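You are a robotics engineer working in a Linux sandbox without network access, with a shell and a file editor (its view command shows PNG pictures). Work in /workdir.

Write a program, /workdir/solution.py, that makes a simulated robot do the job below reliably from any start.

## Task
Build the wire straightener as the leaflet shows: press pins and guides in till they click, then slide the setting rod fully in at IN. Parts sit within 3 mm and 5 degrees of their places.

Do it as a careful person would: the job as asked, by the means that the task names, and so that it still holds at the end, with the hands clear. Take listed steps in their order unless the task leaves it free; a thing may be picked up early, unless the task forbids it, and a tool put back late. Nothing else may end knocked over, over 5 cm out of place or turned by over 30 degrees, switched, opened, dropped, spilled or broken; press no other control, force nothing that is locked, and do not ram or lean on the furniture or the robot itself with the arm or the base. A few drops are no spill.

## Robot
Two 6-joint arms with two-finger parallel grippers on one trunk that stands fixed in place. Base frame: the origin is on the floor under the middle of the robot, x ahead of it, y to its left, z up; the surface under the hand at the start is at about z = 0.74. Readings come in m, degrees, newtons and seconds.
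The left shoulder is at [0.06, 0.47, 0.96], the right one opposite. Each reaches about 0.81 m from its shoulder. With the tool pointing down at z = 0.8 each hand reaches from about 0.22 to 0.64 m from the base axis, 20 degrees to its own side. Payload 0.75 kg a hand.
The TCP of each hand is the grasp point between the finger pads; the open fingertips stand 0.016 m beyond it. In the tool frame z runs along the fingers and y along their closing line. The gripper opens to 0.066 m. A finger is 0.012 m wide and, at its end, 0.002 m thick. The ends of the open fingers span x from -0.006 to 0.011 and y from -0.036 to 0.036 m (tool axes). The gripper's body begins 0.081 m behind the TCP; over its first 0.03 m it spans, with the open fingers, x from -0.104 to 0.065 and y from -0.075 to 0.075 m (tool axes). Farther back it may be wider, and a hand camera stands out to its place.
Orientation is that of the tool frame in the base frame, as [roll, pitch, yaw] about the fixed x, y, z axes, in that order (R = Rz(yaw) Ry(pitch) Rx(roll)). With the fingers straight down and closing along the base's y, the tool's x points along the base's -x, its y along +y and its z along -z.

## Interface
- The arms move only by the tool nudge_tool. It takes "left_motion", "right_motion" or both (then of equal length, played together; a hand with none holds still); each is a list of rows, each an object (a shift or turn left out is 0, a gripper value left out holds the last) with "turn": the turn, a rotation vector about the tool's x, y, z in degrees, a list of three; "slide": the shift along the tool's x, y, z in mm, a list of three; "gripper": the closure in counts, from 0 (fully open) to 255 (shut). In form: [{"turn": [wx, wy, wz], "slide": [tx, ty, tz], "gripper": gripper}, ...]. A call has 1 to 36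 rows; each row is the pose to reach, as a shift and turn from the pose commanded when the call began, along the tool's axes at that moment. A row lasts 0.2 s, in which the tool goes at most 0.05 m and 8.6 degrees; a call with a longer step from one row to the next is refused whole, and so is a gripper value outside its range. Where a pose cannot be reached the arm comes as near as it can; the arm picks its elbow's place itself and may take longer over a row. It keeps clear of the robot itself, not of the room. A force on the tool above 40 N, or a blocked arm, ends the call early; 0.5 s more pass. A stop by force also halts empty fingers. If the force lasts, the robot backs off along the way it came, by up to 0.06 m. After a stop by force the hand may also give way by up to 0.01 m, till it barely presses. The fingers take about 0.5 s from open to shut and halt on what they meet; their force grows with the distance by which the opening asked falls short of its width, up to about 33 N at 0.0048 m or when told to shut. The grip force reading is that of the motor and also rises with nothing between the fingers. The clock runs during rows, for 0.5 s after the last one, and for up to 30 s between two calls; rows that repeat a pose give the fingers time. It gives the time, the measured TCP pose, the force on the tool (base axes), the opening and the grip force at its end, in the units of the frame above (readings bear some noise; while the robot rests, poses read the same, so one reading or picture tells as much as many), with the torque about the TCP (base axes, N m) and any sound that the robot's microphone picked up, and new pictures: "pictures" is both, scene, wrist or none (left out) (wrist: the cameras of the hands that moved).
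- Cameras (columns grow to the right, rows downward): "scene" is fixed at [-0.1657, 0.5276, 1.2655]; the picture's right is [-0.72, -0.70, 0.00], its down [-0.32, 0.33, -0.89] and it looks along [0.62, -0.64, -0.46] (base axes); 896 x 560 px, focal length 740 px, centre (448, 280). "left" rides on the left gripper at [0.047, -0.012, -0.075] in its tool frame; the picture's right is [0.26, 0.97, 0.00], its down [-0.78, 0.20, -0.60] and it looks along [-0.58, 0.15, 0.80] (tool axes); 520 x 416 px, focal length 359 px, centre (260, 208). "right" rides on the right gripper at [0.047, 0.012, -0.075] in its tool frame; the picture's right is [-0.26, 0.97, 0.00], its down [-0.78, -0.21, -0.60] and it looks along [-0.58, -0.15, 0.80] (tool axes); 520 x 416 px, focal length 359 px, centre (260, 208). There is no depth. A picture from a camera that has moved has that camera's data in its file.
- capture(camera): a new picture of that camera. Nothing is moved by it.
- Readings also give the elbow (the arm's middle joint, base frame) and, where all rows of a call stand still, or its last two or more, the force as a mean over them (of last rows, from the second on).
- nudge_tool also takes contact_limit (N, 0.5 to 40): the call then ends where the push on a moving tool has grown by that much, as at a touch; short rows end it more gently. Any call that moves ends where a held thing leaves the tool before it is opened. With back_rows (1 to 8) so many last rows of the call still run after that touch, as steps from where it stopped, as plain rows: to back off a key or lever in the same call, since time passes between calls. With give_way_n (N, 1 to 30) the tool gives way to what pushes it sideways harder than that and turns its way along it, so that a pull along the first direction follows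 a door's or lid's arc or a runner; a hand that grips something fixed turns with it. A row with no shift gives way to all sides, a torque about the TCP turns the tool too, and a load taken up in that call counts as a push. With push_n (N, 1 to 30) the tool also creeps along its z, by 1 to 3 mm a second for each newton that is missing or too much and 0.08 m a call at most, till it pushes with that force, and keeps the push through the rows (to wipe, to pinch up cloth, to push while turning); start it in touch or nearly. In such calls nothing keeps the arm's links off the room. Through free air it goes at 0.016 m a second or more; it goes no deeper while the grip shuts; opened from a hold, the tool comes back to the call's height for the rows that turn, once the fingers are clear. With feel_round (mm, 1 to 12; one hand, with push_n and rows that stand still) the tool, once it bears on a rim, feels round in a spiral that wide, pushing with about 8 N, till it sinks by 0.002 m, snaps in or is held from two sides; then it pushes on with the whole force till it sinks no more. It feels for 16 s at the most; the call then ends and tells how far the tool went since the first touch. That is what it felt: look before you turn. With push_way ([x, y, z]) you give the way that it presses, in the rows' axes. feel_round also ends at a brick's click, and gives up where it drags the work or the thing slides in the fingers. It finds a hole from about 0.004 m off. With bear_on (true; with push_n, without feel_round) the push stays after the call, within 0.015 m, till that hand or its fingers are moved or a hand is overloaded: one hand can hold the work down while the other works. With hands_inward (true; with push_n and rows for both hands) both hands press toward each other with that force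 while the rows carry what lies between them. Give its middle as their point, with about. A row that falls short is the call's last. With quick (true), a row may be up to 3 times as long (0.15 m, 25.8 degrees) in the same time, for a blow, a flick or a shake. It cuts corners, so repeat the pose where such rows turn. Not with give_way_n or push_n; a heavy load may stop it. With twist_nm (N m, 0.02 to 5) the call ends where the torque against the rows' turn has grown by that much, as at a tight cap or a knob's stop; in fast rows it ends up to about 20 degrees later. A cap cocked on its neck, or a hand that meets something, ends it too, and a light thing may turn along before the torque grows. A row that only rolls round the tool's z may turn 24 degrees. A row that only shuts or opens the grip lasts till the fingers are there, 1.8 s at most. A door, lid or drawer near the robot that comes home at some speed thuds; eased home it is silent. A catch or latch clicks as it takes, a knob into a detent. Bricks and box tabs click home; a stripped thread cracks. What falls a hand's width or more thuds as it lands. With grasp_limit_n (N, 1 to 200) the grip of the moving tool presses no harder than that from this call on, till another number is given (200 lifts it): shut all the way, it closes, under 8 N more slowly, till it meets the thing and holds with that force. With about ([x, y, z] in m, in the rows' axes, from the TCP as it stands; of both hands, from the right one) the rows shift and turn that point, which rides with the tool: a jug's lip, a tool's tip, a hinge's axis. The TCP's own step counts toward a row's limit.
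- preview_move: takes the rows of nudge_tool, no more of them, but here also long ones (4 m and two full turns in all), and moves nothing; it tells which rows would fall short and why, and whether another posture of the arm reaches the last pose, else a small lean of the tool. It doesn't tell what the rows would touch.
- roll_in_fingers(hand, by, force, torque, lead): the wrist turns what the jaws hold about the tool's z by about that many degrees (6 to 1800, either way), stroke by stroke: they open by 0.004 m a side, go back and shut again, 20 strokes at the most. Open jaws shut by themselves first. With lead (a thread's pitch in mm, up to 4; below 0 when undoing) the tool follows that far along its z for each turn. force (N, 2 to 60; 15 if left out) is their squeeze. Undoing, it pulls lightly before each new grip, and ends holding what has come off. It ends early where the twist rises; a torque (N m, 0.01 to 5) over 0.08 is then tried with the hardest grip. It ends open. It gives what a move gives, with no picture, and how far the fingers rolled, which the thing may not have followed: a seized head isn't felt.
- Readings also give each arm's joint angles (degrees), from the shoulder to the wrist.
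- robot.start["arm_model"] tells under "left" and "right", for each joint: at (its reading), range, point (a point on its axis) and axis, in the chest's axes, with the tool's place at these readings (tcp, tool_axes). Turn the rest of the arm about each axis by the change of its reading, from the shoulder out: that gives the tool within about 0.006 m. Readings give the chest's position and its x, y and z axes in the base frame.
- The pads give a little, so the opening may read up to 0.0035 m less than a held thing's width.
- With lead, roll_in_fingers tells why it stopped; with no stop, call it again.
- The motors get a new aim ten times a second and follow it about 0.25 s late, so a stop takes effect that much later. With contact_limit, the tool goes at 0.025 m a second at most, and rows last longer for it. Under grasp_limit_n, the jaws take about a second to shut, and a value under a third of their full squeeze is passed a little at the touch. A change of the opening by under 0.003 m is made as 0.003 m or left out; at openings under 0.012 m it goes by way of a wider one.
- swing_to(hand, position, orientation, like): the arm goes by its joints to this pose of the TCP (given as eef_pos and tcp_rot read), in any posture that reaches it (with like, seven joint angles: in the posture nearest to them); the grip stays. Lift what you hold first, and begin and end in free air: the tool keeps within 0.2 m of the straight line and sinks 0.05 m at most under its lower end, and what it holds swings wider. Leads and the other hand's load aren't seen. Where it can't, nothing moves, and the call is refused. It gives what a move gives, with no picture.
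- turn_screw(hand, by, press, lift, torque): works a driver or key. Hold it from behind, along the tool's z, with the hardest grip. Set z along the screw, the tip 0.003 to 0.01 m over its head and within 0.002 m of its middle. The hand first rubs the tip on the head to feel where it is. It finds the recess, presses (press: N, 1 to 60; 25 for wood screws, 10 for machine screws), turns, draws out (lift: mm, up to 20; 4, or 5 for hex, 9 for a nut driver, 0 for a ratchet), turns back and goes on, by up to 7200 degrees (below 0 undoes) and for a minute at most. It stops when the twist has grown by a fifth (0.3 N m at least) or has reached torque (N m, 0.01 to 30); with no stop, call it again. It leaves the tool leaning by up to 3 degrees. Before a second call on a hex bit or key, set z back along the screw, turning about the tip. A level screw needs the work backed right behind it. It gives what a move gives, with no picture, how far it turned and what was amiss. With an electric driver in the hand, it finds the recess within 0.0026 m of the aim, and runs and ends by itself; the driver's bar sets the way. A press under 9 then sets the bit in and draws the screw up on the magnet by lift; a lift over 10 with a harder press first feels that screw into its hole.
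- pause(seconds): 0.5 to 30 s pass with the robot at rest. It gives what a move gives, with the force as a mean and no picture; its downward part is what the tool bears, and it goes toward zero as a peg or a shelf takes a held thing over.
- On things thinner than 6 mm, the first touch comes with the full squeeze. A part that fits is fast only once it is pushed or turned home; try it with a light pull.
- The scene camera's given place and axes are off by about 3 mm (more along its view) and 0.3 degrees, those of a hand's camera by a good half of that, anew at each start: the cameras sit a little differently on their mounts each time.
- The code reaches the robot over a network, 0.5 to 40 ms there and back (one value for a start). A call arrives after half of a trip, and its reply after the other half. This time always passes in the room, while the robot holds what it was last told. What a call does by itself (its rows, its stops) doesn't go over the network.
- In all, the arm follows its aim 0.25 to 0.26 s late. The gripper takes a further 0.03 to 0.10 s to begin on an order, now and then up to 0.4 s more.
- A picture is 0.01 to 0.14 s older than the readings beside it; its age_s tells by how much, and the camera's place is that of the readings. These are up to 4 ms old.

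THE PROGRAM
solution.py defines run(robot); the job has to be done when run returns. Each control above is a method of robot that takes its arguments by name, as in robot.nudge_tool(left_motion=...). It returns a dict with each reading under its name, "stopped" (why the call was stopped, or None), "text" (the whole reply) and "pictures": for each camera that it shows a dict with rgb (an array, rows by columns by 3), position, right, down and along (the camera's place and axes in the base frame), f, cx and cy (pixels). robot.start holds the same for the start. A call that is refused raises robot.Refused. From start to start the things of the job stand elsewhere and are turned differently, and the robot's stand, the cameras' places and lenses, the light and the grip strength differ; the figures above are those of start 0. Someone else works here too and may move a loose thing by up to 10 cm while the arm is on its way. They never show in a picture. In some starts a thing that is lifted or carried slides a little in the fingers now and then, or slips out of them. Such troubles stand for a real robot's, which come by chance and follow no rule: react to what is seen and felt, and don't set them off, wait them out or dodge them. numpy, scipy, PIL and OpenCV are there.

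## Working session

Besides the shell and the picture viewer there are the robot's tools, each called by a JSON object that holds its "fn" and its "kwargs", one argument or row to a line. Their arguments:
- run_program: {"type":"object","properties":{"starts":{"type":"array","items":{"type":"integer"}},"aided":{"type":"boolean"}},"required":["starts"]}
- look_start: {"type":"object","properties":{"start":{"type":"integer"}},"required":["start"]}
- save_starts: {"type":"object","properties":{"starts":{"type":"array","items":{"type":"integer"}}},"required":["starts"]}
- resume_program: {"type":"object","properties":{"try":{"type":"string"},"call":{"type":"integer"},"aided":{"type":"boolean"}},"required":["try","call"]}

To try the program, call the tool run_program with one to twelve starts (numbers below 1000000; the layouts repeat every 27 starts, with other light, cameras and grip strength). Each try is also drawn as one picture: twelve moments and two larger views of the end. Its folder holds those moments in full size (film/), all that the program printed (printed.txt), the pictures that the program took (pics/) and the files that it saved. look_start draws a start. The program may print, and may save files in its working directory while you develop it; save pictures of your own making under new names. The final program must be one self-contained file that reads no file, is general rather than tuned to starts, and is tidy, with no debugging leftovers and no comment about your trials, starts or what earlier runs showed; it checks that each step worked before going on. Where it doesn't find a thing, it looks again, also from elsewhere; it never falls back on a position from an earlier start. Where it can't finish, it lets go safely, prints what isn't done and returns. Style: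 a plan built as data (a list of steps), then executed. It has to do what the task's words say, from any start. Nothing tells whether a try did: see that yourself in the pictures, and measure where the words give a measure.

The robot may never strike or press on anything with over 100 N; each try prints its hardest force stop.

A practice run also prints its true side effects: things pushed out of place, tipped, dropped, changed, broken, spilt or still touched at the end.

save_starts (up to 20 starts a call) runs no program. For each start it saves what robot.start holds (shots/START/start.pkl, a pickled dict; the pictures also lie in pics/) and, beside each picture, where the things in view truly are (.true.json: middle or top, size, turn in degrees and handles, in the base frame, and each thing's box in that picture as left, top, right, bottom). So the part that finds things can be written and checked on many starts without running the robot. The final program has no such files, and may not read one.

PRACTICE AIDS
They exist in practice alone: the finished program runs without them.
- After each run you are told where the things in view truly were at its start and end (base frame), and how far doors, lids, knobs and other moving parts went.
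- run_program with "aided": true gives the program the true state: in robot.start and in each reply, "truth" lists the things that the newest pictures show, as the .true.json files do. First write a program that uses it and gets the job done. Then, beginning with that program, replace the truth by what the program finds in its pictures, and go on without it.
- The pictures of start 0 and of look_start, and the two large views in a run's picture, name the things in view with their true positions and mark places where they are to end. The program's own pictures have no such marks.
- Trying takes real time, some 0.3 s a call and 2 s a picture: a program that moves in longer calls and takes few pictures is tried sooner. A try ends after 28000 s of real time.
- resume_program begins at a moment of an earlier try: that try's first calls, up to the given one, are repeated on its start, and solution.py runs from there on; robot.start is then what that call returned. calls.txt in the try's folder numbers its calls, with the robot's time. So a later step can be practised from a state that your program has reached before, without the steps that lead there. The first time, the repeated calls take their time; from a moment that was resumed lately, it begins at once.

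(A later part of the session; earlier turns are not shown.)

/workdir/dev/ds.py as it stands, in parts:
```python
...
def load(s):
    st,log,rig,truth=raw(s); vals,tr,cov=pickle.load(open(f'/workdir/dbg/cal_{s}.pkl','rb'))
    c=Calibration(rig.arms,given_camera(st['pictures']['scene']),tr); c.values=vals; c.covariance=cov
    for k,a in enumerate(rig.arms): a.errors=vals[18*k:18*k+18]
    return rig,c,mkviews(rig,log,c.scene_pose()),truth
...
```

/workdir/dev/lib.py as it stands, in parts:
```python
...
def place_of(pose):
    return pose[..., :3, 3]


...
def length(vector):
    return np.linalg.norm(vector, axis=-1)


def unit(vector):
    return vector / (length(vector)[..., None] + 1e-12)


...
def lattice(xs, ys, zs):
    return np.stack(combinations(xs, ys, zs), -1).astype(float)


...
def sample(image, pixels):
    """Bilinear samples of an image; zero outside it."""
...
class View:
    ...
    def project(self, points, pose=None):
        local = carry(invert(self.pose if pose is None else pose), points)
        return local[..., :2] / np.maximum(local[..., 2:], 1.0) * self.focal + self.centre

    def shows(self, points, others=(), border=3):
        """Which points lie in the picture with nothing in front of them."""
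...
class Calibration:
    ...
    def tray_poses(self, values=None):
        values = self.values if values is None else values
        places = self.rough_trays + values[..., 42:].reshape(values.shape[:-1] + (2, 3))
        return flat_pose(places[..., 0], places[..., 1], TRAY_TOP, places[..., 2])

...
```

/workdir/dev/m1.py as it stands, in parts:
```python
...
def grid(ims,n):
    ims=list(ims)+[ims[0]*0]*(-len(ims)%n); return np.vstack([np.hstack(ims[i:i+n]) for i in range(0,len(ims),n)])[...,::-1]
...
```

```bash
cd /workdir; cat src/c_view.py src/d_calib.py
```

```text
# ------------------------------------------------------------------ pictures

def sample(image, pixels):
    """Bilinear samples of an image; zero outside it."""
    flat = pixels.reshape(-1, 2).astype(np.float32)
    count = len(flat)
    flat = np.vstack([flat, np.zeros((-count % 1024 or 1024, 2), np.float32)])
    values = cv2.remap(image, flat.reshape(-1, 1024, 2), None, cv2.INTER_LINEAR)
    return values.reshape(len(flat), -1)[:count].reshape(pixels.shape[:-1] + image.shape[2:])


def blur(image, sigma):
    return cv2.GaussianBlur(image, (0, 0), sigma)


def grain(tones):
    """Edges as vectors at twice their angle, about one long whatever their contrast."""
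    logs = cv2.log(tones + 20.0)
    across, down = (cv2.Sobel(logs, -1, *order, scale=0.125) for order in ((1, 0), (0, 1)))
    xx, yy, xy = (cv2.transform(a * b, np.ones((1, 3))) for a, b in
                  ((across, across), (down, down), (across, down)))
    scale = 0.5 * (xx + yy) + 0.5 * cv2.dilate(xx + yy, np.ones((3, 3), np.uint8)) + 0.03 ** 2
    return cv2.merge([(xx - yy) / scale, 2 * xy / scale])


class View:
    """One picture with its camera and with what stood in its way."""

    def __init__(self, picture, pose, arm=None):
        self.rgb = np.ascontiguousarray(picture["rgb"])
        self.focal = float(picture["f"])
        self.centre = np.array([picture["cx"], picture["cy"]]) - 0.5
        self.size = np.array(self.rgb.shape[1::-1])
        self.pose = pose
        self.arm = arm
        self.joints = None if arm is None else arm.joints.copy()
        self.blockers = []

    @property
    def eye(self):
        return place_of(self.pose)

    def project(self, points, pose=None):
        local = carry(invert(self.pose if pose is None else pose), points)
        return local[..., :2] / np.maximum(local[..., 2:], 1.0) * self.focal + self.centre

    def shows(self, points, others=(), border=3):
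        """Which points lie in the picture with nothing in front of them."""
        pixels = self.project(points)
        seen = ((pixels > border) & (pixels < self.size - 1 - border)).all(-1)
        if not seen.any():
            return seen
        middle = points[seen].mean(0)
        extent = length(points[seen] - middle).max()
        ray = self.eye - middle
        for solids, grow in ((self.blockers, 0.7), (others, -0.3)):
            for solid in solids:
                along = np.clip((solid.centre - middle) @ ray / (ray @ ray), 0, 1)
                if length(solid.centre - middle - along * ray) < solid.radius + extent + 1:
                    seen[seen] = ~solid.hides(self.eye, points[seen], grow)
        return seen

    def normals(self, points, tangents, pose=None):
        """Pixels of edge points and the directions across the edge there."""
        pixels = self.project(points, pose)
        along = unit(self.project(points + 0.1 * tangents, pose) - pixels)
        return pixels, np.stack([along[..., 1], -along[..., 0]], -1)

    @cached_property
    def marks(self):
        """How much each pixel looks like a thin white line on blue."""
        smooth = blur(self.rgb.astype(np.float32), 0.8)
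        ground = cv2.morphologyEx(smooth, cv2.MORPH_OPEN, np.ones((7, 7), np.uint8))
        blue = (ground[..., 2] + 5) > 1.15 * (ground[..., 0] + 5)
        return np.minimum(np.log((smooth[..., 0] + 8) / (ground[..., 0] + 8)), 0.8) * blue

    @cached_property
    def tones(self):
        return blur(self.rgb.astype(np.float32), 0.7)

    @cached_property
    def grains(self):
        """The picture's edges at full, half and quarter size."""
        half = cv2.pyrDown(self.tones)
        return [grain(blur(self.tones, 0.6)), grain(half), grain(cv2.pyrDown(half))]

    def agreement(self, pixels, normals, slack=0.0):
        """How well the picture's edges run across these normals, within `slack` pixels or so."""
        level = int(slack > 2.0) + int(slack > 4.0)
        return (sample(self.grains[level], pixels / 2 ** level) * doubled(normals)).sum(-1)

    def edge_search(self, pixels, normals, reach):
        """Offsets to the clearest edge near each pixel, and how well it runs as expected."""
        offsets = np.arange(-reach - 0.5, reach + 0.6, 0.5)
        places = pixels[:, None] + offsets[:, None] * normals[:, None]
        tones = sample(self.tones, places + 0.5 * normals[:, None]) - sample(self.tones, places - 0.5 * normals[:, None])
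        offset, height = crest(length(tones), offsets, np.exp(-0.8 * (offsets / reach) ** 2))
        return offset, (height > 0) * self.agreement(pixels + offset[:, None] * normals, normals)

    def forget(self):
        """Frees the images derived from the picture."""
        for name in ("marks", "tones", "grains", "hues"):
            self.__dict__.pop(name, None)


class Plan:
    """A level grid over the bench, with a border so that patterns may reach past its ends."""

    def __init__(self, xs, ys, step, border):
        self.step, self.border = step, int(border / step) + 1
        margin = self.border * step
        self.xs, self.ys = (np.arange(low - margin, high + margin, step) for low, high in (xs, ys))

    def points(self, z):
        return lattice(self.xs, self.ys, [z]).reshape(len(self.xs), len(self.ys), 3)

    def match(self, image, pattern, yaws, weights=None):
        """The best mean that a flat pattern of points collects from an image, and its (x, y, yaw)."""
        weights = np.ones(len(pattern)) if weights is None else weights
        rows, columns = np.array(image.shape) - 2 * self.border
        best = (-np.inf, None)
        for yaw in yaws:
            cells = np.rint(carry(turn(Z, yaw), pattern[:, :3])[:, :2] / self.step).astype(int)
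            total = np.zeros((rows, columns), np.float32)
            for (i, j), weight in zip(cells + self.border, weights / len(pattern)):
                cv2.scaleAdd(image[i:i + rows, j:j + columns], weight, total, total)
            i, j = np.unravel_index(total.argmax(), total.shape)
            if total[i, j] > best[0]:
                best = (total[i, j], (self.xs[i + self.border], self.ys[j + self.border], yaw))
        return best


def doubled(directions):
    """Unit vectors at twice the angle, which are the same for opposite directions."""
    x, y = directions[..., 0], directions[..., 1]
    return np.stack([x * x - y * y, 2 * x * y], -1)


def crest(profiles, offsets, liking=None):
    """Place and height of the highest crest in each profile; height zero where there is none."""
    inner = profiles[:, 1:-1]
    crests = np.where((inner >= profiles[:, :-2]) & (inner > profiles[:, 2:]), inner, 0.0)
    best = (crests if liking is None else crests * liking[1:-1]).argmax(1)
    rows = np.arange(len(profiles))
    before, top, after = (profiles[rows, best + k] for k in range(3))
    between = 0.5 * (before - after) / np.minimum(before - 2 * top + after, -1e-9)
    return offsets[best + 1] + np.clip(between, -1, 1) * (offsets[1] - offsets[0]), crests[rows, best]


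def circle(x, y, z, radius, count):
    """Points and tangents of a level circle."""
    angle = (np.arange(count) + 0.5) * 2 * np.pi / count
    cos, sin, zero = np.cos(angle), np.sin(angle), np.zeros(count)
    return np.stack([x + radius * cos, y + radius * sin, z + zero, -sin, cos, zero], -1)


def line(a, b, count):
    """Points and tangents of a straight edge, clear of its ends."""
    a, b = np.array(a, float), np.array(b, float)
    points = a + (np.arange(count)[:, None] + 0.7) / (count + 0.4) * (b - a)
    return np.hstack([points, np.tile(unit(b - a), (count, 1))])


def rectangle(x, y, z, half_x, half_y, step):
    corners = [(x + i * half_x, y + j * half_y, z) for i, j in ((1, 1), (-1, 1), (-1, -1), (1, -1))]
    return np.vstack([line(a, b, max(2, round(length(np.subtract(a, b)) / step)))
                      for a, b in zip(corners, corners[1:] + corners[:1])])


def posed(pose, edges):
    """Points and tangents of edges, carried by a pose."""
    return carry(pose, edges[:, :3]), edges[:, 3:6] @ np.swapaxes(pose[..., :3, :3], -1, -2)


# ------------------------------------------------------------------ calibration

TRAY_TOP = BENCH + 16.0
TRAY_SIZES = ((150.0, 66.0), (124.0, 66.0))
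PIN_SOCKETS = [(62.0 * i, 33.0 * j) for i, j in ((0.5, 1), (-0.5, 1), (-1.5, 1), (-0.5, -1), (-1.5, -1))]
TRAY_MARKS = (
    np.vstack([circle(60 * i, 33 * j, 0, 19.23 if (i % 2 == 0) == (j > 0) else 10.18, 24)
               for i in range(-2, 3) for j in (-1, 1)]),
    np.vstack([circle(x, y, 0, 13.2, 24) for x, y in PIN_SOCKETS]
              + [rectangle(62 * i, 33 * j, 0, 11.3, 8.25, 4) for i, j in ((1.5, 1), (0.5, -1))]))


def find_trays(views):
    """Places (x, y, yaw) of the two kit trays from their marks, or None."""
    plan = Plan((200.0, 750.0), (-560.0, 560.0), 2.5, 170.0)
    plane = plan.points(TRAY_TOP)
    lines = np.max([sample(view.marks, view.project(plane)) for view in views], 0)
    lines = blur(np.minimum(lines, 0.4), 1.0)
    lines -= blur(lines, 3.5)
    matches = [plan.match(lines, marks[::2], np.arange(-40.0, 40.1, 2.0)) for marks in TRAY_MARKS]
    if min(score for score, _ in matches) < 0.015:
        return None
    return np.array([place for _, place in matches])


class Calibration:
    """Fits joint zeros, arm feet, camera mounts and tray places to sightings of the marks."""

    SPREAD = np.concatenate([ERROR_SPREAD, ERROR_SPREAD, [3, 3, 3, 0.3, 0.3, 0.3], [4, 4, 2] * 2])

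    def __init__(self, arms, scene_pose, trays):
        self.arms, self.given_scene, self.rough_trays = arms, scene_pose, trays
        self.values = np.zeros(len(self.SPREAD))
        self.covariance = np.diag(self.SPREAD ** 2.0)
        self.sightings = {}

    def tray_poses(self, values=None):
        values = self.values if values is None else values
        places = self.rough_trays + values[..., 42:].reshape(values.shape[:-1] + (2, 3))
        return flat_pose(places[..., 0], places[..., 1], TRAY_TOP, places[..., 2])

    def scene_pose(self, values=None):
        return self.given_scene @ twist((self.values if values is None else values)[..., 36:42])

    def camera(self, view, values):
        if view.arm is None:
            return self.scene_pose(values)
        first = 18 * self.arms.index(view.arm)
        return view.arm.camera(view.joints, values[..., first:first + 18])

    def mark_points(self, values):
        trays = self.tray_poses(values)
        pairs = [posed(trays[..., k, :, :], marks) for k, marks in enumerate(TRAY_MARKS)]
        return tuple(np.concatenate(arrays, -2) for arrays in zip(*pairs))

    def sight(self, view, values, reach):
        """The marks found within `reach` pixels of where these values put them."""
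        pixels, normals = view.normals(*self.mark_points(values), self.camera(view, values))
        offsets = np.arange(-reach, reach + 0.1, 0.5)
        profiles = sample(view.marks, pixels[:, None] + offsets[:, None] * normals[:, None])
        offset, height = crest(cv2.GaussianBlur(profiles, (7, 1), 1.5), offsets)
        found = height > 0.15
        return found, (pixels + offset[:, None] * normals)[found], normals[found]

    def misfit(self, sightings, values):
        points = self.mark_points(values)[0]
        return np.concatenate([
            ((view.project(points[..., found, :], self.camera(view, values)) - pixels) * normals).sum(-1)
            for view, (found, pixels, normals) in sightings.items()], -1)

    def add(self, view):
        """Finds the marks in a new picture, within what is still uncertain, and refits."""
        root = 2.0 * np.linalg.cholesky(self.covariance)
        draws = np.random.default_rng(0).normal(size=(1500, len(self.values))) * 0.6
        draws[:300] *= np.linspace(0, 1, 300)[:, None]
        guesses = self.values + draws @ root.T
        points = self.mark_points(self.values)[0][::2]
        scores = sample(blur(view.marks, 3.0), view.project(points, self.camera(view, guesses))).sum(1)
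        best, sighting = 40, None
        for draw in draws[np.argsort(-scores)[:4]]:
            for reach in (10, 6, 3, 2.5):
                seen = {view: self.sight(view, self.values + root @ draw, reach)}
                draw, _, misfit = solve(lambda rows: self.misfit(seen, self.values + rows @ root.T),
                                        np.ones(len(draw)), draw, reach / 5, 2)
            if (abs(misfit) < 0.5).sum() > best:
                best, sighting = (abs(misfit) < 0.5).sum(), seen
                start = self.values + root @ draw
        if sighting is not None:
            self.sightings.update(sighting)
            self.refit(start, 2)
        return sighting is not None

    def refit(self, start, rounds):
        self.values, self.covariance, misfit = solve(
            lambda rows: self.misfit(self.sightings, rows), self.SPREAD, start, 0.5, rounds)
        for k, arm in enumerate(self.arms):
            arm.errors = self.values[18 * k:18 * k + 18]
        return misfit

    def polish(self, views):
        """Sights all pictures anew with the fitted values and gives them their true poses."""
        self.sightings = {view: self.sight(view, self.values, 2.5) for view in views}
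        misfit = self.refit(self.values, 4)
        for view in views:
            view.pose = self.camera(view, self.values)
        return np.median(abs(misfit))
```

```bash
cd /workdir; cat src/e_models.py src/f_motion.py src/g_survey.py
```

```text
# ------------------------------------------------------------------ the things on the bench

def edged(edges, first, second, chamfer=0.0):
    """Edges with the normals of the two faces that meet there and the width of their chamfer."""
    columns = [np.broadcast_to(column, (len(edges), 3)) for column in (first, second)]
    return np.hstack([edges, *columns, np.full((len(edges), 1), chamfer)])


def rim(radius, z, side, end, chamfer=0.0, count=24):
    """A round edge between a wall (facing out: 1, in: -1) and an end (up: 1, down: -1)."""
    edges = circle(0, 0, z, radius, count)
    return edged(edges, side * edges[:, :3] * [1, 1, 0] / radius, end * UP, chamfer)


def drawn(edges, normal=UP):
    """Edges that lie within one face."""
    return edged(edges, normal, normal)


def block(half, step, chamfer=0.0):
    """The twelve edges of a block about the origin."""
    axes, edges = np.eye(3), []
    for k in range(3):
        along, count = axes[k] * (half[k] - chamfer), max(2, round(2 * half[k] / step))
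        for i, j in zip(*combinations((1, -1), (1, -1))):
            first, second = i * axes[k - 1], j * axes[k - 2]
            middle = (first + second) * half
            edges.append(edged(line(middle - along, middle + along, count), first, second, chamfer))
    return np.vstack(edges)


def placed(pose, edges):
    result = edges.copy()
    result[:, :3] = carry(pose, edges[:, :3])
    result[:, 3:12] = (edges[:, 3:12].reshape(-1, 3) @ pose[:3, :3].T).reshape(-1, 9)
    return result


@dataclass(eq=False)
class Model:
    """What a kind of thing looks like and what room it takes."""
    name: str
    solids: list
    edges: np.ndarray
    barrels: tuple = ()   # radius, two heights and point count of each round wall about z

    @cached_property
    def shape(self):
        return Shape(np.vstack([solid.corners for solid in self.solids]), self.solids)

    def outline(self, eye):
        """Points and tangents of the edges that an eye in the model's frame sees."""
        corners, tangents, first, second = (self.edges[:, k:k + 3] for k in (0, 3, 6, 9))
        chamfer, rays = self.edges[:, 12], unit(eye - corners)
        on_first, on_second = (rays * first).sum(-1), (rays * second).sum(-1)
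        on_chamfer = 0.7 * (on_first + on_second)
        single = chamfer * on_chamfer < 0.004 * length(eye - corners)
        middle = np.where((on_first > 0) & (on_second > 0), 0.5, (on_first > 0) == (on_chamfer > 0))
        edges = []
        for share, chosen in ((middle[:, None], single & (np.maximum(on_first, on_second) > 0.12)),
                              (0.0, ~single), (1.0, ~single)):
            points = corners - chamfer[:, None] * (share * first + (1 - share) * second)
            edges.append(np.hstack([points, tangents, corners])[chosen])
        for radius, low, high, count in self.barrels:
            if length(eye[:2]) > radius + 0.2 * abs(eye[Z]):
                for side in (1, -1):
                    angle = np.arctan2(eye[Y], eye[X]) + side * np.arccos(radius / length(eye[:2]))
                    x, y = radius * np.cos(angle), radius * np.sin(angle)
                    contour = line((x, y, low), (x, y, high), count)
                    edges.append(np.hstack([contour, contour[:, :3]]))
        edges = np.vstack(edges)
        for solid in self.solids:
            edges = edges[~solid.hides(eye, edges[:, 6:], -0.3)]
        return edges[:, :6]


BUSH = Model("bush", [drum(8, (-10, 10))],
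             np.vstack([rim(radius, 10 * end, side, end, chamfer, count) for end in (1, -1)
                        for radius, side, chamfer, count in ((8, 1, 0.75, 24), (5.15, -1, 0.7, 16))]),
             ((8, -9, 9, 8),))
ROLLER = Model("roller", [drum(17, (-7.5, 7.5), 24)],
               np.vstack([rim(radius, 7.5 * end, side, end, chamfer, count) for end in (1, -1)
                          for radius, side, chamfer, count in ((17, 1, 0.45, 36), (8.2, -1, 0.75, 20))]),
               ((17, 4, 7, 2), (17, -7, -4, 2)))
PIN = Model("pin", [drum(11, (10, 20)), drum(5, (-20, 10), 10)],
            np.vstack([rim(10.8, 20, 1, 1, 0.6, 28), rim(10.8, 10, 1, -1, 0.5, 28), rim(5, -20, 1, -1, 1.0, 12)]),
            ((10.8, 10.5, 19, 4), (5, -16, 9, 11)))
WIRE_HEIGHT = 4.4
GUIDE = Model("guide", [box((-6, 6), (-8.8, 8.8), (-13.2, 13.2))],
              np.vstack([block(np.array([6, 8.8, 13.2]), 2.6)] + [
                  placed(shift(x=6 * side, z=WIRE_HEIGHT) @ turn(Y, 90 * side), drawn(circle(0, 0, 0, 5.3, 24)))
                  for side in (1, -1)]))
ROD = Model("rod", [drum(6.5, (70, 104))] + [drum(2, (z, z + 29), 6) for z in range(-104, 70, 29)],
            np.vstack([rim(6.5, 104, 1, 1, 0.8, 20), rim(6.5, 70, 1, -1, 0.8, 20)]),
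            ((6.5, 71, 103, 10), (2, -92, 69, 40)))

ROW = 17.25
HOLES = [(-50.0, ROW), (-25.0, -ROW), (0.0, ROW), (25.0, -ROW), (50.0, ROW)]
SLOTS = (-79.0, 79.0)
BED_TOP = BENCH + 22.0
BED = Model("bed", [box((-90, 90), (-36, 36), (-22, 0))],
            np.vstack([placed(shift(z=-11), block(np.array([90, 36, 11]), 7.0, 0.5))]
                      + [drawn(circle(x, y, 0, 9.0, 20)) for x, y in HOLES]
                      + [drawn(rectangle(x, 0, 0, 7.1, 10.1, 3.5)) for x in SLOTS]))


@dataclass(eq=False)
class Thing:
    model: Model
    pose: np.ndarray

    @property
    def place(self):
        return place_of(self.pose)

    @property
    def solids(self):
        return [solid.at(self.pose) for solid in self.model.solids]


def sighted(model, pose, view, others):
    """The model's edges that a view shows, in the model's frame."""
    edges = model.outline(carry(invert(pose), view.eye[None])[0])
    return edges[view.shows(carry(pose, edges[:, :3]), others)]


def agreement(view, poses, edges, slack):
    """How well the picture's edges run within `slack` mm of a model's, summed for each pose."""
    scale = view.focal / length(view.eye - place_of(poses[0]))
    return view.agreement(*view.normals(*posed(poses, edges)), slack * scale).sum(-1)


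@dataclass
class Fit:
    pose: np.ndarray
    support: float   # the share of the edges in view that were found
    count: int       # how many edge points were in view


def fit(model, pose, views, spread, others=(), axes=None, draws=0):
    """The pose near a given one at which the model's edges lie on those of the pictures.

    `spread` tells how far the pose may be off, along and about `axes` (the base axes if left out).
    """
    pivot = shift(*place_of(pose))
    if axes is not None:
        pivot[:3, :3] = axes[:3, :3]
    spread = np.maximum(spread, 1e-3)

    def poses(rows):
        return pivot @ twist(rows) @ invert(pivot) @ pose

    def edges_at(x):
        edges = {view: sighted(model, poses(x), view, others) for view in views}
        return {view: seen for view, seen in edges.items() if len(seen) >= 6}

    def misfit(rows):
        moves = poses(rows)
        return np.concatenate([((view.project(carry(moves, points)) - pixels) * normals).sum(-1)
                               for view, points, pixels, normals in matches], -1)

    starts = np.zeros((1, 6))
    edges = edges_at(starts[0])
    if not edges:
        return Fit(pose, 0.0, 0)
    if draws:
        noise = np.random.default_rng(0).normal(size=(draws, 6))
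        noise[0] = 0.0
        for narrowing, kept in ((1.0, 6), (0.35, 4), (0.12, 2)):
            guesses = (starts[:, None] + narrowing * spread * noise[:draws // len(starts)]).reshape(-1, 6)
            scores = sum(agreement(view, poses(guesses), seen[::1 + len(seen) // 50], 0.5 * narrowing * spread[:3].max())
                         for view, seen in edges.items())
            starts = guesses[np.argsort(-scores)[:kept]]
            edges = edges_at(starts[0]) or edges
    best = Fit(pose, 0.0, 0)
    for x in starts:
        for reach in (4.0, 2.5, 1.5):
            if reach != 2.5:
                edges = edges_at(x)
            matches = []
            for view, seen in edges.items():
                pixels, normals = view.normals(*posed(poses(x), seen))
                offset, clarity = view.edge_search(pixels, normals, reach)
                found = clarity > 0.25
                matches.append((view, seen[found, :3], (pixels + offset[:, None] * normals)[found], normals[found]))
            if not matches:
                break
            x, _, left = solve(misfit, spread, x, 0.3 + reach / 4, 2)
        else:
            count = sum(map(len, edges.values()))
            support = np.exp(-0.5 * left ** 2).sum() / count
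            if support > best.support:
                best = Fit(poses(x), support, count)
    return best


# ------------------------------------------------------------------ motion

REST = np.array([0.0, 1.0, 0.35, 0.0, 0.1, 0.0])       # a joint rests this far past its command
DRAG = np.array([0.13, 0.8, 0.35, 0.22, 0.22, 0.25])   # and trails by this much when it moves
STIFFNESS = np.array([0.75, 4.6, 4.0, 0.175, 0.65, 0.18])  # N m per degree
ROW_SHIFT, ROW_TURN, CALL_ROWS = 48.0, 8.3, 36


def strides(poses):
    """The share of the longest allowed row that each step between poses takes."""
    steps = untwist(invert(poses[:-1]) @ poses[1:])
    return np.maximum(length(steps[:, :3]) / ROW_SHIFT, length(steps[:, 3:]) / ROW_TURN)


def resampled(path, places):
    """Postures at fractional places along a list of postures."""
    return np.stack([np.interp(places, np.arange(len(path)), column) for column in np.transpose(path)], -1)


def densely(path, count=12):
    return resampled(path, np.linspace(0, len(path) - 1, count * (len(path) - 1) + 1))


class Rig:
    """The robot's controls, driven by joint angles with their sag and friction allowed for."""

    def __init__(self, robot):
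        self.robot = robot
        self.arms = [Arm(hand, robot.start) for hand in ("left", "right")]
        self.heard = ""
        self.note(robot.start)

    def note(self, reply):
        self.reply = reply
        for arm in self.arms:
            arm.joints = arm.nominal_joints(read_pose(reply, arm.hand))
            arm.opening = 1000.0 * reply[arm.hand + "_gripper_width"]
        return reply

    def swing(self, arm, q):
        """Goes through free air to a posture, which also makes the command known again."""
        arm.command = q - REST
        pose = arm.nominal(arm.command)
        angles = Rotation.from_matrix(pose[:3, :3]).as_euler("xyz", degrees=True)
        self.note(self.robot.swing_to(
            hand=arm.hand, position=(place_of(pose) / 1000.0).tolist(), orientation=angles.tolist(),
            like=np.insert(arm.command, 2, 0.0).tolist()))

    def play(self, arm, commands, opening=None, picture=False, **options):
        """Sends joint commands, one to a row."""
        for first in range(0, len(commands), CALL_ROWS):
            chunk = commands[first:first + CALL_ROWS]
            steps = untwist(invert(arm.nominal(arm.command)) @ arm.nominal(chunk))
            rows = [{"slide": step[:3].tolist(), "turn": step[3:].tolist()} for step in steps]
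            if opening is not None:
                for row in rows:
                    row["gripper"] = int(round(255 * np.clip(1 - opening / OPEN, 0, 1)))
            last = first + CALL_ROWS >= len(commands)
            reply = self.note(self.robot.nudge_tool(
                pictures="wrist" if picture and last else "none", **{arm.hand + "_motion": rows}, **options))
            arm.command = chunk[-1].copy()
            if reply["stopped"]:
                raise Setback(reply["stopped"])
        return reply

    def steer(self, arm, commands, pace=1.0, rests=0, **options):
        """Plays a way of joint commands, starting and ending gently."""
        way = densely(np.vstack([arm.command, commands]), 8)
        along = np.concatenate([[0], np.cumsum(strides(arm.nominal(way)) + 1e-6)])
        count = int(np.ceil(along[-1] / (0.95 * pace) + 0.8))
        speeds = np.minimum(1.0, 0.6 * np.minimum(np.arange(count) + 1, count - np.arange(count)))
        places = np.interp(np.cumsum(speeds) / speeds.sum() * along[-1], along, np.arange(len(way)))
        return self.play(arm, resampled(way, np.append(places, [len(way)] * rests)), **options)

    def follow(self, arm, path, **options):
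        """Moves along a list of postures."""
        way = densely(np.vstack([arm.joints, path]), 4)
        direction = np.clip(np.diff(way, axis=0) * 4 / 0.3, -1, 1)
        return self.steer(arm, way[1:] - REST + DRAG * direction, **options)

    def hold(self, arm, rows=1, **options):
        return self.play(arm, np.tile(arm.command, (rows, 1)), **options)

    def hand_view(self, arm, reply=None):
        """The picture of a hand's camera, from a reply or taken anew."""
        reply = reply or self.robot.capture(camera=arm.hand)
        return self.framed(View(reply["pictures"][arm.hand], arm.camera(), arm))

    def scene_view(self, pose, reply=None):
        reply = reply or self.robot.capture(camera="scene")
        return self.framed(View(reply["pictures"]["scene"], pose))

    def framed(self, view):
        for arm in self.arms:
            solids = arm.solids()
            view.blockers += solids[:4] if arm is view.arm else solids
        return view


# ------------------------------------------------------------------ ways and viewpoints

CRUISE = BENCH + 50.0
PARKED = np.array([8.0, -8.0, 108.0, 0.0, 80.0, 0.0])


def raised(arm, q, lift):
    """The posture with the tool higher and a little nearer to the shoulder."""
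    pose = arm.tool(q)
    inward = unit((arm.shoulder - place_of(pose)) * [1, 1, 0])
    return arm.joints_for(moved(pose, lift * (UP + 0.3 * inward)))


def route(arm, goal, obstacles, opening, load=None):
    """Postures that lead to the goal through free air, or None."""
    def gaps(postures):
        poses = arm.tool(postures)
        gap = arm.gaps(poses, opening, obstacles)
        return gap if load is None else np.minimum(gap, load.gaps(poses, obstacles))

    first, last = np.minimum(gaps(np.array([arm.joints, goal])), 15.0) - 1.0
    middle = (arm.joints + goal) / 2
    for lift in (0, 25, 60, 100, 150):
        for bent in (False, True):
            ends = [raised(arm, q, lift) for q in (arm.joints, goal)]
            path = np.array([ends[0], *([raised(arm, middle, 1.5 * lift + 30)] if bent else []), ends[1], goal])
            if (arm.leeway(path[:-1]) > -4).all():
                way = densely(np.vstack([arm.joints, path]))
                poses = arm.tool(way)
                travelled = np.concatenate([[0], np.cumsum(strides(poses))]) * ROW_SHIFT
                needed = np.minimum(14.0, np.minimum(first + 0.15 * travelled,
                                                     last + 0.15 * (travelled[-1] - travelled)))
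                if (gaps(way) >= needed).all() and arm.can_take(way, -5.0).all():
                    return path if lift or bent else path[-1:]
    return None


def viewpoints(arm, target, distance, obstacles, elevations=(45, 60, 75)):
    """Postures from which the hand's camera looks at a point."""
    azimuth, elevation, roll = combinations(np.arange(0, 360, 20), elevations, np.arange(0, 360, 20))
    cameras = shift(*target) @ turn(Z, azimuth) @ turn(Y, 90 + elevation) @ turn(Z, roll) @ shift(z=-distance)
    tools = cameras @ invert(arm.lens())
    q = arm.joints_for(tools)
    fine = arm.can_take(q, 4.0)
    fine[fine] = arm.gaps(tools[fine], OPEN, obstacles) > 12.0
    return q[fine]
```

```bash
cd /workdir; cat dev/x0.py dev/s1.py dev/ds.py dev/build.py dev/lg.sh; cat solution.py; cat dev/k4.py
```

```text
from m1 import *
import ds
PAD=np.array([3.,0,10])
class X:
    def __init__(s,robot):
        key=robot.start['left_eef_pos']
        s.n=[k for k in STARTS if np.allclose(pickle.load(open(f'/workdir/shots/{k}/start.pkl','rb'))['left_eef_pos'],key,atol=6e-4)][0]
        r0,s.c,s.views,s.truth=load(s.n); s.rig=Rig(robot); s.log=open('log.txt','w'); s.k=0
        for a,b in zip(s.rig.arms,r0.arms): a.errors=b.errors
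        P=tpose([o for o in s.truth if 'bed' in o['name']][0]); s.bed=fit(BED,P,s.views,[4,4,.01,.01,.01,1],draws=300).pose; s.off=place_of(s.bed)-place_of(P)
        s.obst=[box((0,1200),(-1200,1200),(600,CRUISE))]; s.L,s.R=s.rig.arms; s.pics=[]; s.R_=[]
        for v in s.views: v.forget()
    def p(s,*a): print(*a,file=s.log,flush=True)
    def start(s):
        for a in s.rig.arms: s.rig.swing(a,PARKED)
    def find(s,model,pose):
        f=fit(model,moved(pose,s.off),s.views,[1.5,1.5,.01,.01,.01,3],draws=200); s.p('found',model.name,place_of(f.pose),f.support); return f.pose
    def go(s,a,T,**k):
        q=a.joints_for(T); assert a.leeway(q)>0,q
        s.rig.follow(a,route(a,q,s.obst,a.opening),**k)
    def line(s,a,T,pace=.25,**k):
        A=a.tool(); d=untwist(invert(A)@T); P=A@twist(np.linspace(0,1,5)[1:,None]*d)
        return s.rig.follow(a,a.joints_for(P),pace=pace,**k)
    def tool_at(s,a,p,tilt,az=None):
        az=heading(p-a.shoulder) if az is None else az
        return shift(*p)@turn(Z,az)@turn(Y,180-tilt)@shift(*-PAD)
    def settle(s,a,T,pt,tol=.5,n=8):
        for i in range(n):
            e=carry(T,pt[None])[0]-carry(a.tool(),pt[None])[0]; s.p('  settle',e)
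            if length(e[:2])<tol and abs(e[2])<1: break
            dq=a.joints_for(T)-a.joints; now=a.joints-a.command-REST
            edge=-DRAG*np.sign(dq); same=now*edge>0
            step=np.where(same,dq,dq+now-.7*edge); step[abs(dq)<[.03,.04,.1,.1,.1,.5]]=0
            s.rig.play(a,(a.command+step)[None])
    def aim(s,a,T,pt,tol=.45,n=9):
        for i in range(n):
            now=a.tool(); J=a.jacobian(a.joints); r=carry(now,pt[None])[0]-place_of(now); V=J[:3]+np.cross(np.radians(J[3:].T),r).T
            e=carry(T,pt[None])[0]-carry(now,pt[None])[0]; L=(V-np.outer(V[:,1],V[2]/V[2,1]))[:2]; el=(e-V[:,1]*e[2]/V[2,1])[:2]
            ang=length(untwist(T@invert(now))[3:]); s.p('  settle',el,'%.1f ang %.1f'%(e[2],ang))
            if length(el)<tol and -5<e[2]<-1.2: break
            if length(el)>2.5 or ang>1.5 or not -5<e[2]<-1.2:
                q=a.joints_for(T); q[1]-=-3/V[2,1]; dq=q-a.joints
            else:
                pair=min(((3,4),(0,4),(2,3),(0,2)),key=lambda p:length(np.linalg.solve(L[:,p],el)*np.array([3,0,3,1,1])[list(p)])+.2*(p!=(3,4)))
                dq=np.zeros(6); dq[list(pair)]=np.linalg.solve(L[:,pair],el)
            off=a.joints-a.command-REST; edge=-DRAG*np.sign(dq)
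            step=np.where(off*edge>0,dq,dq+off-.7*edge); step[abs(dq)*np.maximum(length(V.T),1)<.25]=0
            s.rig.play(a,(a.command+step)[None])
        return -1/V[2,1]
    def grip(s,a,w):
        r=s.rig.hold(a,1,opening=w); r=s.rig.hold(a,1); s.p('grip',w,a.opening,r[a.hand+'_finger_force']); return r
    def shot(s,a,tag):
        v=s.rig.hand_view(a); s.pics.append((tag,a.hand,a.joints.copy(),a.opening,v.rgb)); return v
    def inhand(s,a,model,H,spread=(1,.6,1,.7,3,.7)):
        v=s.shot(a,'hand'); T=a.tool(); f=fit(model,T@H,[v],spread,axes=T,draws=600); H2=invert(T)@f.pose
        s.p('in hand',model.name,'shift',place_of(H2)-place_of(H),'turn',untwist(H2@invert(H))[3:],'%.2f %d'%(f.support,f.count))
        cv2.imwrite('h%02d.png'%s.k,overlay(v,model,f.pose,110,2)[...,::-1]); s.k+=1; return H2
    def push(s,a,F,pt):
        J=a.jacobian(a.joints); r=(carry(a.tool(),pt[None])[0]-place_of(a.tool()))/1000
        return (J[:3].T@F*180/np.pi/1000+J[3:].T@np.cross(r,F))/STIFFNESS
    def state(s,a,pt,ref,tag):
        r=s.rig.reply; snd=[l for l in r['text'].split('\n') if not any(l.startswith(k) for k in('left','right','time','chest'))]
        s.R_.append((tag,a.hand,a.command.copy(),a.joints.copy(),np.r_[r[a.hand+'_ft_force'],r[a.hand+'_ft_torque']])); s.p(tag,'at',carry(a.tool(),pt[None])[0]-ref,'F',np.array(r[a.hand+'_ft_force']),'dq',a.joints-a.command,'w %.1f'%a.opening,snd or '')
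    def save(s): pickle.dump(s.pics,open('pics.pkl','wb')); pickle.dump(s.R_,open('st.pkl','wb'))
from lib import *
import pickle,time
np.set_printoptions(linewidth=200,suppress=True,precision=1)
def rough(mid):
    x,y=mid
    return [box((0,1200),(-1200,1200),(600,CRUISE+30)), box((x+190,1200),(-1200,1200),(700,1050)), box((x-110,1200),(-1200,y-330),(700,880))]
def survey_plan(arm,mid,obst):
    x,y=mid; s=-arm.sign; out=[]; q0=PARKED; seen=[]
    for dx,dy in ((-110,250),(10,270),(130,240),(140,110),(130,-10),(20,60),(10,170),(-110,120),(-110,-10),(30,-80)):
        t=np.array([x+dx,y+s*dy,BENCH+10]); q=viewpoints(arm,t,260,obst)
        if not len(q): continue
        cam=arm.camera(q); score=2.0*-cam[:,2,2]-abs(q-q0).max(1)/120
        if seen: score+=np.min([np.minimum(length(q[:,3:]-p[3:]),70) for p in seen],0)/60
        q0=q[score.argmax()]; seen.append(q0)
    return seen
if __name__=='__main__':
  for s in (9,7,20):
    st=pickle.load(open(f'/workdir/shots/{s}/start.pkl','rb'))
    arms=[Arm(h,st) for h in('left','right')]
    p=st['pictures']['scene']; v=View(p,given_camera(p)); tr=find_trays([v]); mid=tr[:,:2].mean(0); obst=rough(mid)
    for a in arms:
        t=time.time(); a.joints=PARKED; print(s,a.hand,place_of(a.tool()))
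        for q in survey_plan(a,mid,obst)+[PARKED]:
            r=route(a,q,obst,66); a.joints=q
            print(q,place_of(a.tool(q)),'%.0f'%np.degrees(np.arcsin(-a.camera(q)[2,2])),None if r is None else len(r))
        print(time.time()-t)
from lib import *
import pickle,time,glob,os
np.set_printoptions(linewidth=200,suppress=True,precision=2)
class FakeRobot:
    def __init__(s,st): s.start=st
def raw(s):
    st,log,T=pickle.load(open(glob.glob(f'/workdir/runs/008_start{s}/survey.pkl')[0],'rb'))
    rig=Rig(FakeRobot(st)); views=[]
    truth={}
    for t in T:
        for o in (t['things'] if isinstance(t,dict) else t or []): truth[(o['name'],tuple(o['centre']))]=o
    return st,log,rig,list(truth.values())
def mkviews(rig,log,scene):
    views=[]
    for h,q,p,qs in log:
        for a,qq in zip(rig.arms,qs): a.joints=qq
        views.append(rig.scene_view(scene,{'pictures':{'scene':p}}) if h=='scene' else rig.hand_view(rig.arms[h=='right'],{'pictures':{h:p}}))
    return views
def load(s):
    st,log,rig,truth=raw(s); vals,tr,cov=pickle.load(open(f'/workdir/dbg/cal_{s}.pkl','rb'))
    c=Calibration(rig.arms,given_camera(st['pictures']['scene']),tr); c.values=vals; c.covariance=cov
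    for k,a in enumerate(rig.arms): a.errors=vals[18*k:18*k+18]
    return rig,c,mkviews(rig,log,c.scene_pose()),truth
STARTS=[0,1,4,7,8,10,16,20,25]
if __name__=='__main__':
  for s in STARTS:
    st,log,rig,truth=raw(s); t=time.time()
    views=mkviews(rig,log,given_camera(st['pictures']['scene']))
    tr=find_trays([views[0],views[3]]); c=Calibration(rig.arms,views[0].pose,tr)
    ok=[c.add(v) for v in views]; med=c.polish(views)
    res=[]
    for v in views:
        m=c.misfit({v:c.sightings[v]},c.values); res.append('%d:%.2f'%(len(m),np.median(abs(m)) if len(m) else 0))
    print(s,''.join('x' if not o else '.' for o in ok),'%.3f %.1fs'%(med,time.time()-t),len(truth))
    if s in(0,7): print(' '.join(res)); print(c.values[:18],'\n',np.sqrt(np.diag(c.covariance))[:18])
    pickle.dump((c.values,tr,c.covariance),open(f'/workdir/dbg/cal_{s}.pkl','wb'))
import glob,sys
def source(skip=()):
    return ''.join(open(f).read() for f in sorted(glob.glob('/workdir/src/*.py')) if not any(s in f for s in skip)).rstrip()+'\n'
if __name__=='__main__':
    open('/workdir/dev/lib.py','w').write(source())
#!/bin/bash
cut -c1-${2:-170} $1 | awk '/settle/{n++; last=$0; next} {if(n) print n" x"last; n=0; print}'
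import sys; sys.path.insert(0,'/workdir/dev')
from x0 import *
def run(robot):
    x=X(robot); x.start(); rig=x.rig; out=[]; rng=np.random.default_rng(0)
    def rec(a,*tag): out.append((tag,a.hand,a.command.copy(),a.joints.copy(),np.delete(rig.reply[a.hand+'_joint angles'],2)))
    for a,p,tilt,daz in((x.L,(560,0,900),38,0),(x.R,(520,-80,900),20,25),(x.L,(500,100,900),25,-35)):
        p=np.array(p,float); T0=x.tool_at(a,p,tilt,heading(p-a.shoulder)+daz); x.go(a,moved(T0,[0,0,30]))
        for rep in range(3):
            T=moved(T0,rng.normal(size=3)*3); qs=lambda z:a.joints_for(moved(T,[0,0,z]))
            # A: stepwise closed loop
            x.line(a,moved(T,[0,0,25])); x.line(a,moved(T,[0,0,12])); rec(a,'A',12,qs(12)); z=12
            for k in range(7):
                rig.play(a,(a.command+qs(z-2)-qs(z)+.5*(qs(z)-a.joints))[None]); z-=2; rec(a,'A',z,qs(z))
            # B: recentre and ramp the shoulder
            x.line(a,moved(T,[0,0,25])); x.line(a,moved(T,[0,0,6])); rec(a,'B',-1,qs(6))
            c=a.joints-REST; c[1]=a.command[1]; rig.play(a,c[None]); rec(a,'B',0,qs(6))
            for k in range(3):
                rig.play(a,a.command+np.outer([.5,1],np.eye(6)[1])*.22); rec(a,'B',k+1,qs(6))
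            # C: decaying dither about the goal
            for z in(6,3,0):
                amp=np.array([1.8,1.8,-1.6,-1.6,1.3,1.3,-1.,-1.,.7,.7,-.4,-.4,0])[:,None]*DRAG*[1.3,1,1.3,1.5,1.5,1.5]
                rig.play(a,qs(z)-REST+amp); rec(a,'C',z,qs(z))
            # D: the same descent again and again
            if rep==0:
              for z in(0,0,0,-1.5,-3,-4.5):
                rig.steer(a,qs(25)-REST+DRAG*np.sign(qs(25)-qs(0))+[-.6,0,0,-1.2,0,-1.2],pace=.4); x.line(a,moved(T,[0,0,z]),pace=.15); rec(a,'D',z,qs(z))
        rig.follow(a,route(a,PARKED,x.obst,66))
    pickle.dump(out,open('servo.pkl','wb'))
from x0 import *
import sys
r,c,V,t=load(10); out=pickle.load(open(sys.argv[1],'rb')); last=None
for (k,z,goal),h,cmd,q,qr in out:
    a=r.arms[h=='right']; G=a.tool(goal); e=carry(a.tool(q),PAD[None])[0]-carry(G,PAD[None])[0]
    e=turn(Z,-heading(place_of(G)-a.shoulder))[:3,:3]@e
    if k!=last: print(); print(k,end=' ')
    print('(%.1f %.1f %.1f)'%tuple(e),end=' '); last=k
```

View /workdir/start0/pics/000_scene.png

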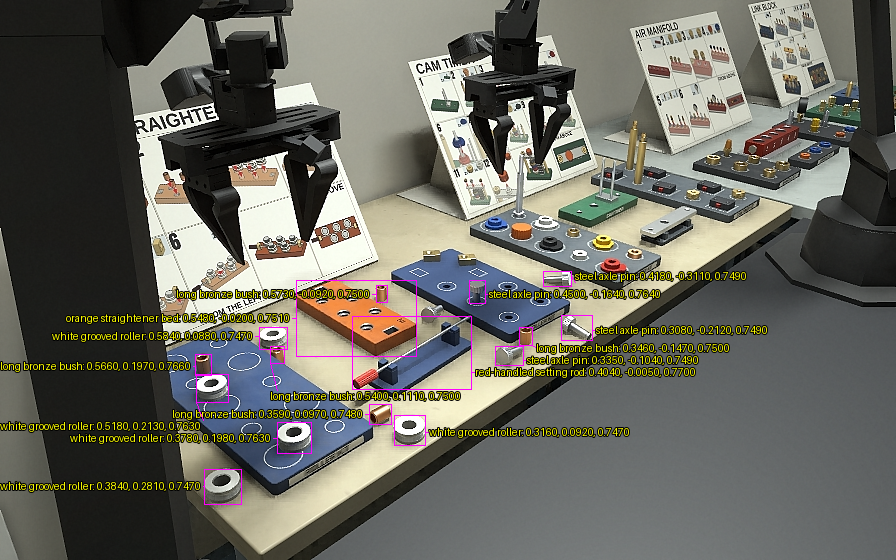

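```bash
cd /workdir; cat dev/m1.py dev/v2.py; python3 -c "
import json
d=json.load(open('shots/7/pics/000_scene.true.json')) if False else None
import glob
print(glob.glob('shots/7/**',recursive=True))
"; head -c 900 $(ls shots/7/pics/*scene*.true.json)
```

```text
from ds import *
from collections import defaultdict
def tpose(o):
    c=np.array(o['centre'])*1000
    if 'bed' in o['name']: return flat_pose(c[0],c[1],BED_TOP,o['yaw'])
    return flat_pose(*c,0)
def overlay(view,model,pose,r=40,s=4,others=()):
    e=sighted(model,pose,view,others); uv=view.project(carry(pose,e[:,:3])); c=view.project(place_of(pose)[None])[0]
    M=np.array([[s,0,(r-c[0])*s],[0,s,(r-c[1])*s]]); im=cv2.warpAffine(view.rgb,M,(int(2*r*s),)*2,flags=cv2.INTER_CUBIC)
    for p in (uv-c+r)*s: cv2.circle(im,(int(round(p[0])),int(round(p[1]))),1,(0,255,0),-1)
    return im
def grid(ims,n):
    ims=list(ims)+[ims[0]*0]*(-len(ims)%n); return np.vstack([np.hstack(ims[i:i+n]) for i in range(0,len(ims),n)])[...,::-1]
def rectify(v,pose,xs,ys,s,z=0):
    P=carry(pose,lattice(np.arange(*xs,1/s),np.arange(*ys,1/s),[z])); n=len(np.arange(*xs,1/s))
    return sample(v.rgb.astype('f4'),v.project(P)).reshape(n,-1,3),v.shows(P).reshape(n,-1)
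if __name__=='__main__':
  acc=0;W=0
  for s in STARTS:
    rig,c,views,truth=load(s)
    o=[o for o in truth if 'bed' in o['name']][0]; t=time.time()
    f=fit(BED,tpose(o),views,[4,4,.5,.1,.1,1],draws=400); print(s,untwist(invert(tpose(o))@f.pose),'%.2f %d %.2fs'%(f.support,f.count,time.time()-t))
    for v in views:
        if v.arm and unit(v.eye-place_of(f.pose))[2]>.8 and length(v.eye-place_of(f.pose))<290:
            im,m=rectify(v,f.pose,(-96,96),(-42,42),8); acc=acc+im*m[...,None]; W=W+m[...,None]
  im=(acc/W); np.save('../dbg/bedavg.npy',im); cv2.imwrite('../dbg/a.png',im.transpose(1,0,2)[::-1,:,::-1].astype('u1'))
from ds import *
st,log,rig,truth=raw(0)
print({k:v for k,v in log[6][2].items() if k!='rgb'})
a=rig.arms[0]
for h,q,p,qs in log:
    if h=='left': print(untwist(invert(a.mount)@invert(a.nominal(q))@given_camera(p)))
def mosaic(views,z=748,xs=(230,760),ys=(-480,480),step=1.0):
    P=lattice(np.arange(*xs,step),np.arange(*ys,step),[z]); best=np.zeros(len(P)); img=np.zeros((len(P),3),np.uint8); cnt=np.zeros(len(P))
    for v in views:
        if v.arm is None: continue
        ok=v.shows(P); r=v.eye-P; w=ok*unit(r)[:,2]**3/length(r); c=sample(v.rgb,v.project(P)); m=w>best; img[m]=c[m]; best[m]=w[m]; cnt+=ok
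    n=len(np.arange(*xs,step)); return img.reshape(n,-1,3)[::-1,::-1],cnt.reshape(n,-1)[::-1,::-1]
out=[]
for s in (0,8):
    rig,c,views,truth=load(s); im,cnt=mosaic(views)
    out.append(np.hstack([im[...,::-1],cv2.applyColorMap((cnt*25).clip(0,255).astype('u1'),cv2.COLORMAP_JET)]))
cv2.imwrite('../dbg/a.png',np.vstack(out))
['shots/7/', 'shots/7/start.pkl', 'shots/7/pics', 'shots/7/pics/000_scene.png', 'shots/7/pics/000_left.json', 'shots/7/pics/000_left.png', 'shots/7/pics/000_scene.json', 'shots/7/pics/000_scene.true.json', 'shots/7/pics/000_right.true.json', 'shots/7/pics/000_right.png', 'shots/7/pics/000_left.true.json', 'shots/7/pics/000_right.json']
{"time_s": 0.0, "things": [{"name": "orange straightener bed", "centre": [0.552, 0.145, 0.751], "size": [0.18, 0.072, 0.022], "yaw": -89.0, "tilt": 0, "foot_top_z": [0.74, 0.762], "box": [352, 214, 447, 317]}, {"name": "long bronze bush", "centre": [0.482, 0.223, 0.75], "size": [0.016, 0.016, 0.02], "yaw": 76.0, "tilt": 0, "foot_top_z": [0.74, 0.76], "box": [415, 308, 427, 325]}, {"name": "white grooved roller", "centre": [0.617, 0.448, 0.747], "size": [0.034, 0.034, 0.015], "yaw": 69.0, "tilt": 0, "foot_top_z": [0.74, 0.755], "box": [234, 396, 264, 425]}, {"name": "long bronze bush", "centre": [0.319, 0.211, 0.75], "size": [0.016, 0.016, 0.02], "yaw": 47.0, "tilt": 0, "foot_top_z": [0.74, 0.76], "box": [526, 340, 539, 358]}, {"name": "white grooved roller", "centre": [0.642, 0.167, 0.747], "size": [0.034, 0.034, 0.015], "yaw": 131.0, "tilt": 0, "foot_top_z": [0.74, 0.755], "box": [330, 
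```

```bash
cd /workdir/dev; export OMP_NUM_THREADS=1 OPENBLAS_NUM_THREADS=1; python3 build.py; cat > v5.py <<'E'
from m1 import *
import sys
def mosaic(views,z=748,xs=(230,760),ys=(-480,480),step=1.0):
    P=lattice(np.arange(*xs,step),np.arange(*ys,step),[z]); best=np.zeros(len(P)); img=np.zeros((len(P),3),np.uint8)
    for v in views:
        if v.arm is None: continue
        ok=v.shows(P); r=v.eye-P; w=ok*unit(r)[:,2]**3/length(r); c=sample(v.rgb,v.project(P)); m=w>best; img[m]=c[m]; best[m]=w[m]
    n=len(np.arange(*xs,step)); return img.reshape(n,-1,3)[::-1,::-1].copy()
if __name__=='__main__':
  out=[]
  for s in map(int,sys.argv[1:]):
    rig,c,views,truth=load(s); x,y=place_of(c.tray_poses()).mean(0)[:2]; print(s,x,y,c.rough_trays.round())
    out.append(mosaic(views,744,(x-230,x+280),(y-480,y+400),1.25))
  cv2.imwrite('../dbg/a.png',grid(out,2))
E
python3 v5.py 0 1 4 7 10 16
```

```text
0 485.32877497453416 -5.27054047991443 [[ 492.  185.    0.]
 [ 480. -198.   -2.]]
1 483.5356432309659 -52.59936926929764 [[ 492.  138.    0.]
 [ 475. -242.    0.]]
4 483.4070524460194 -59.83295886449261 [[ 492.  132.    0.]
 [ 478. -250.    0.]]
7 463.9410868443448 152.13771232840145 [[455. 352.   4.]
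 [470. -48.   0.]]
10 495.2329471397368 30.343509974785974 [[ 495.  240.    0.]
 [ 498. -175.   10.]]
16 479.69159356947176 -5.749420563716285 [[ 488.  185.    0.]
 [ 472. -198.    0.]]
```

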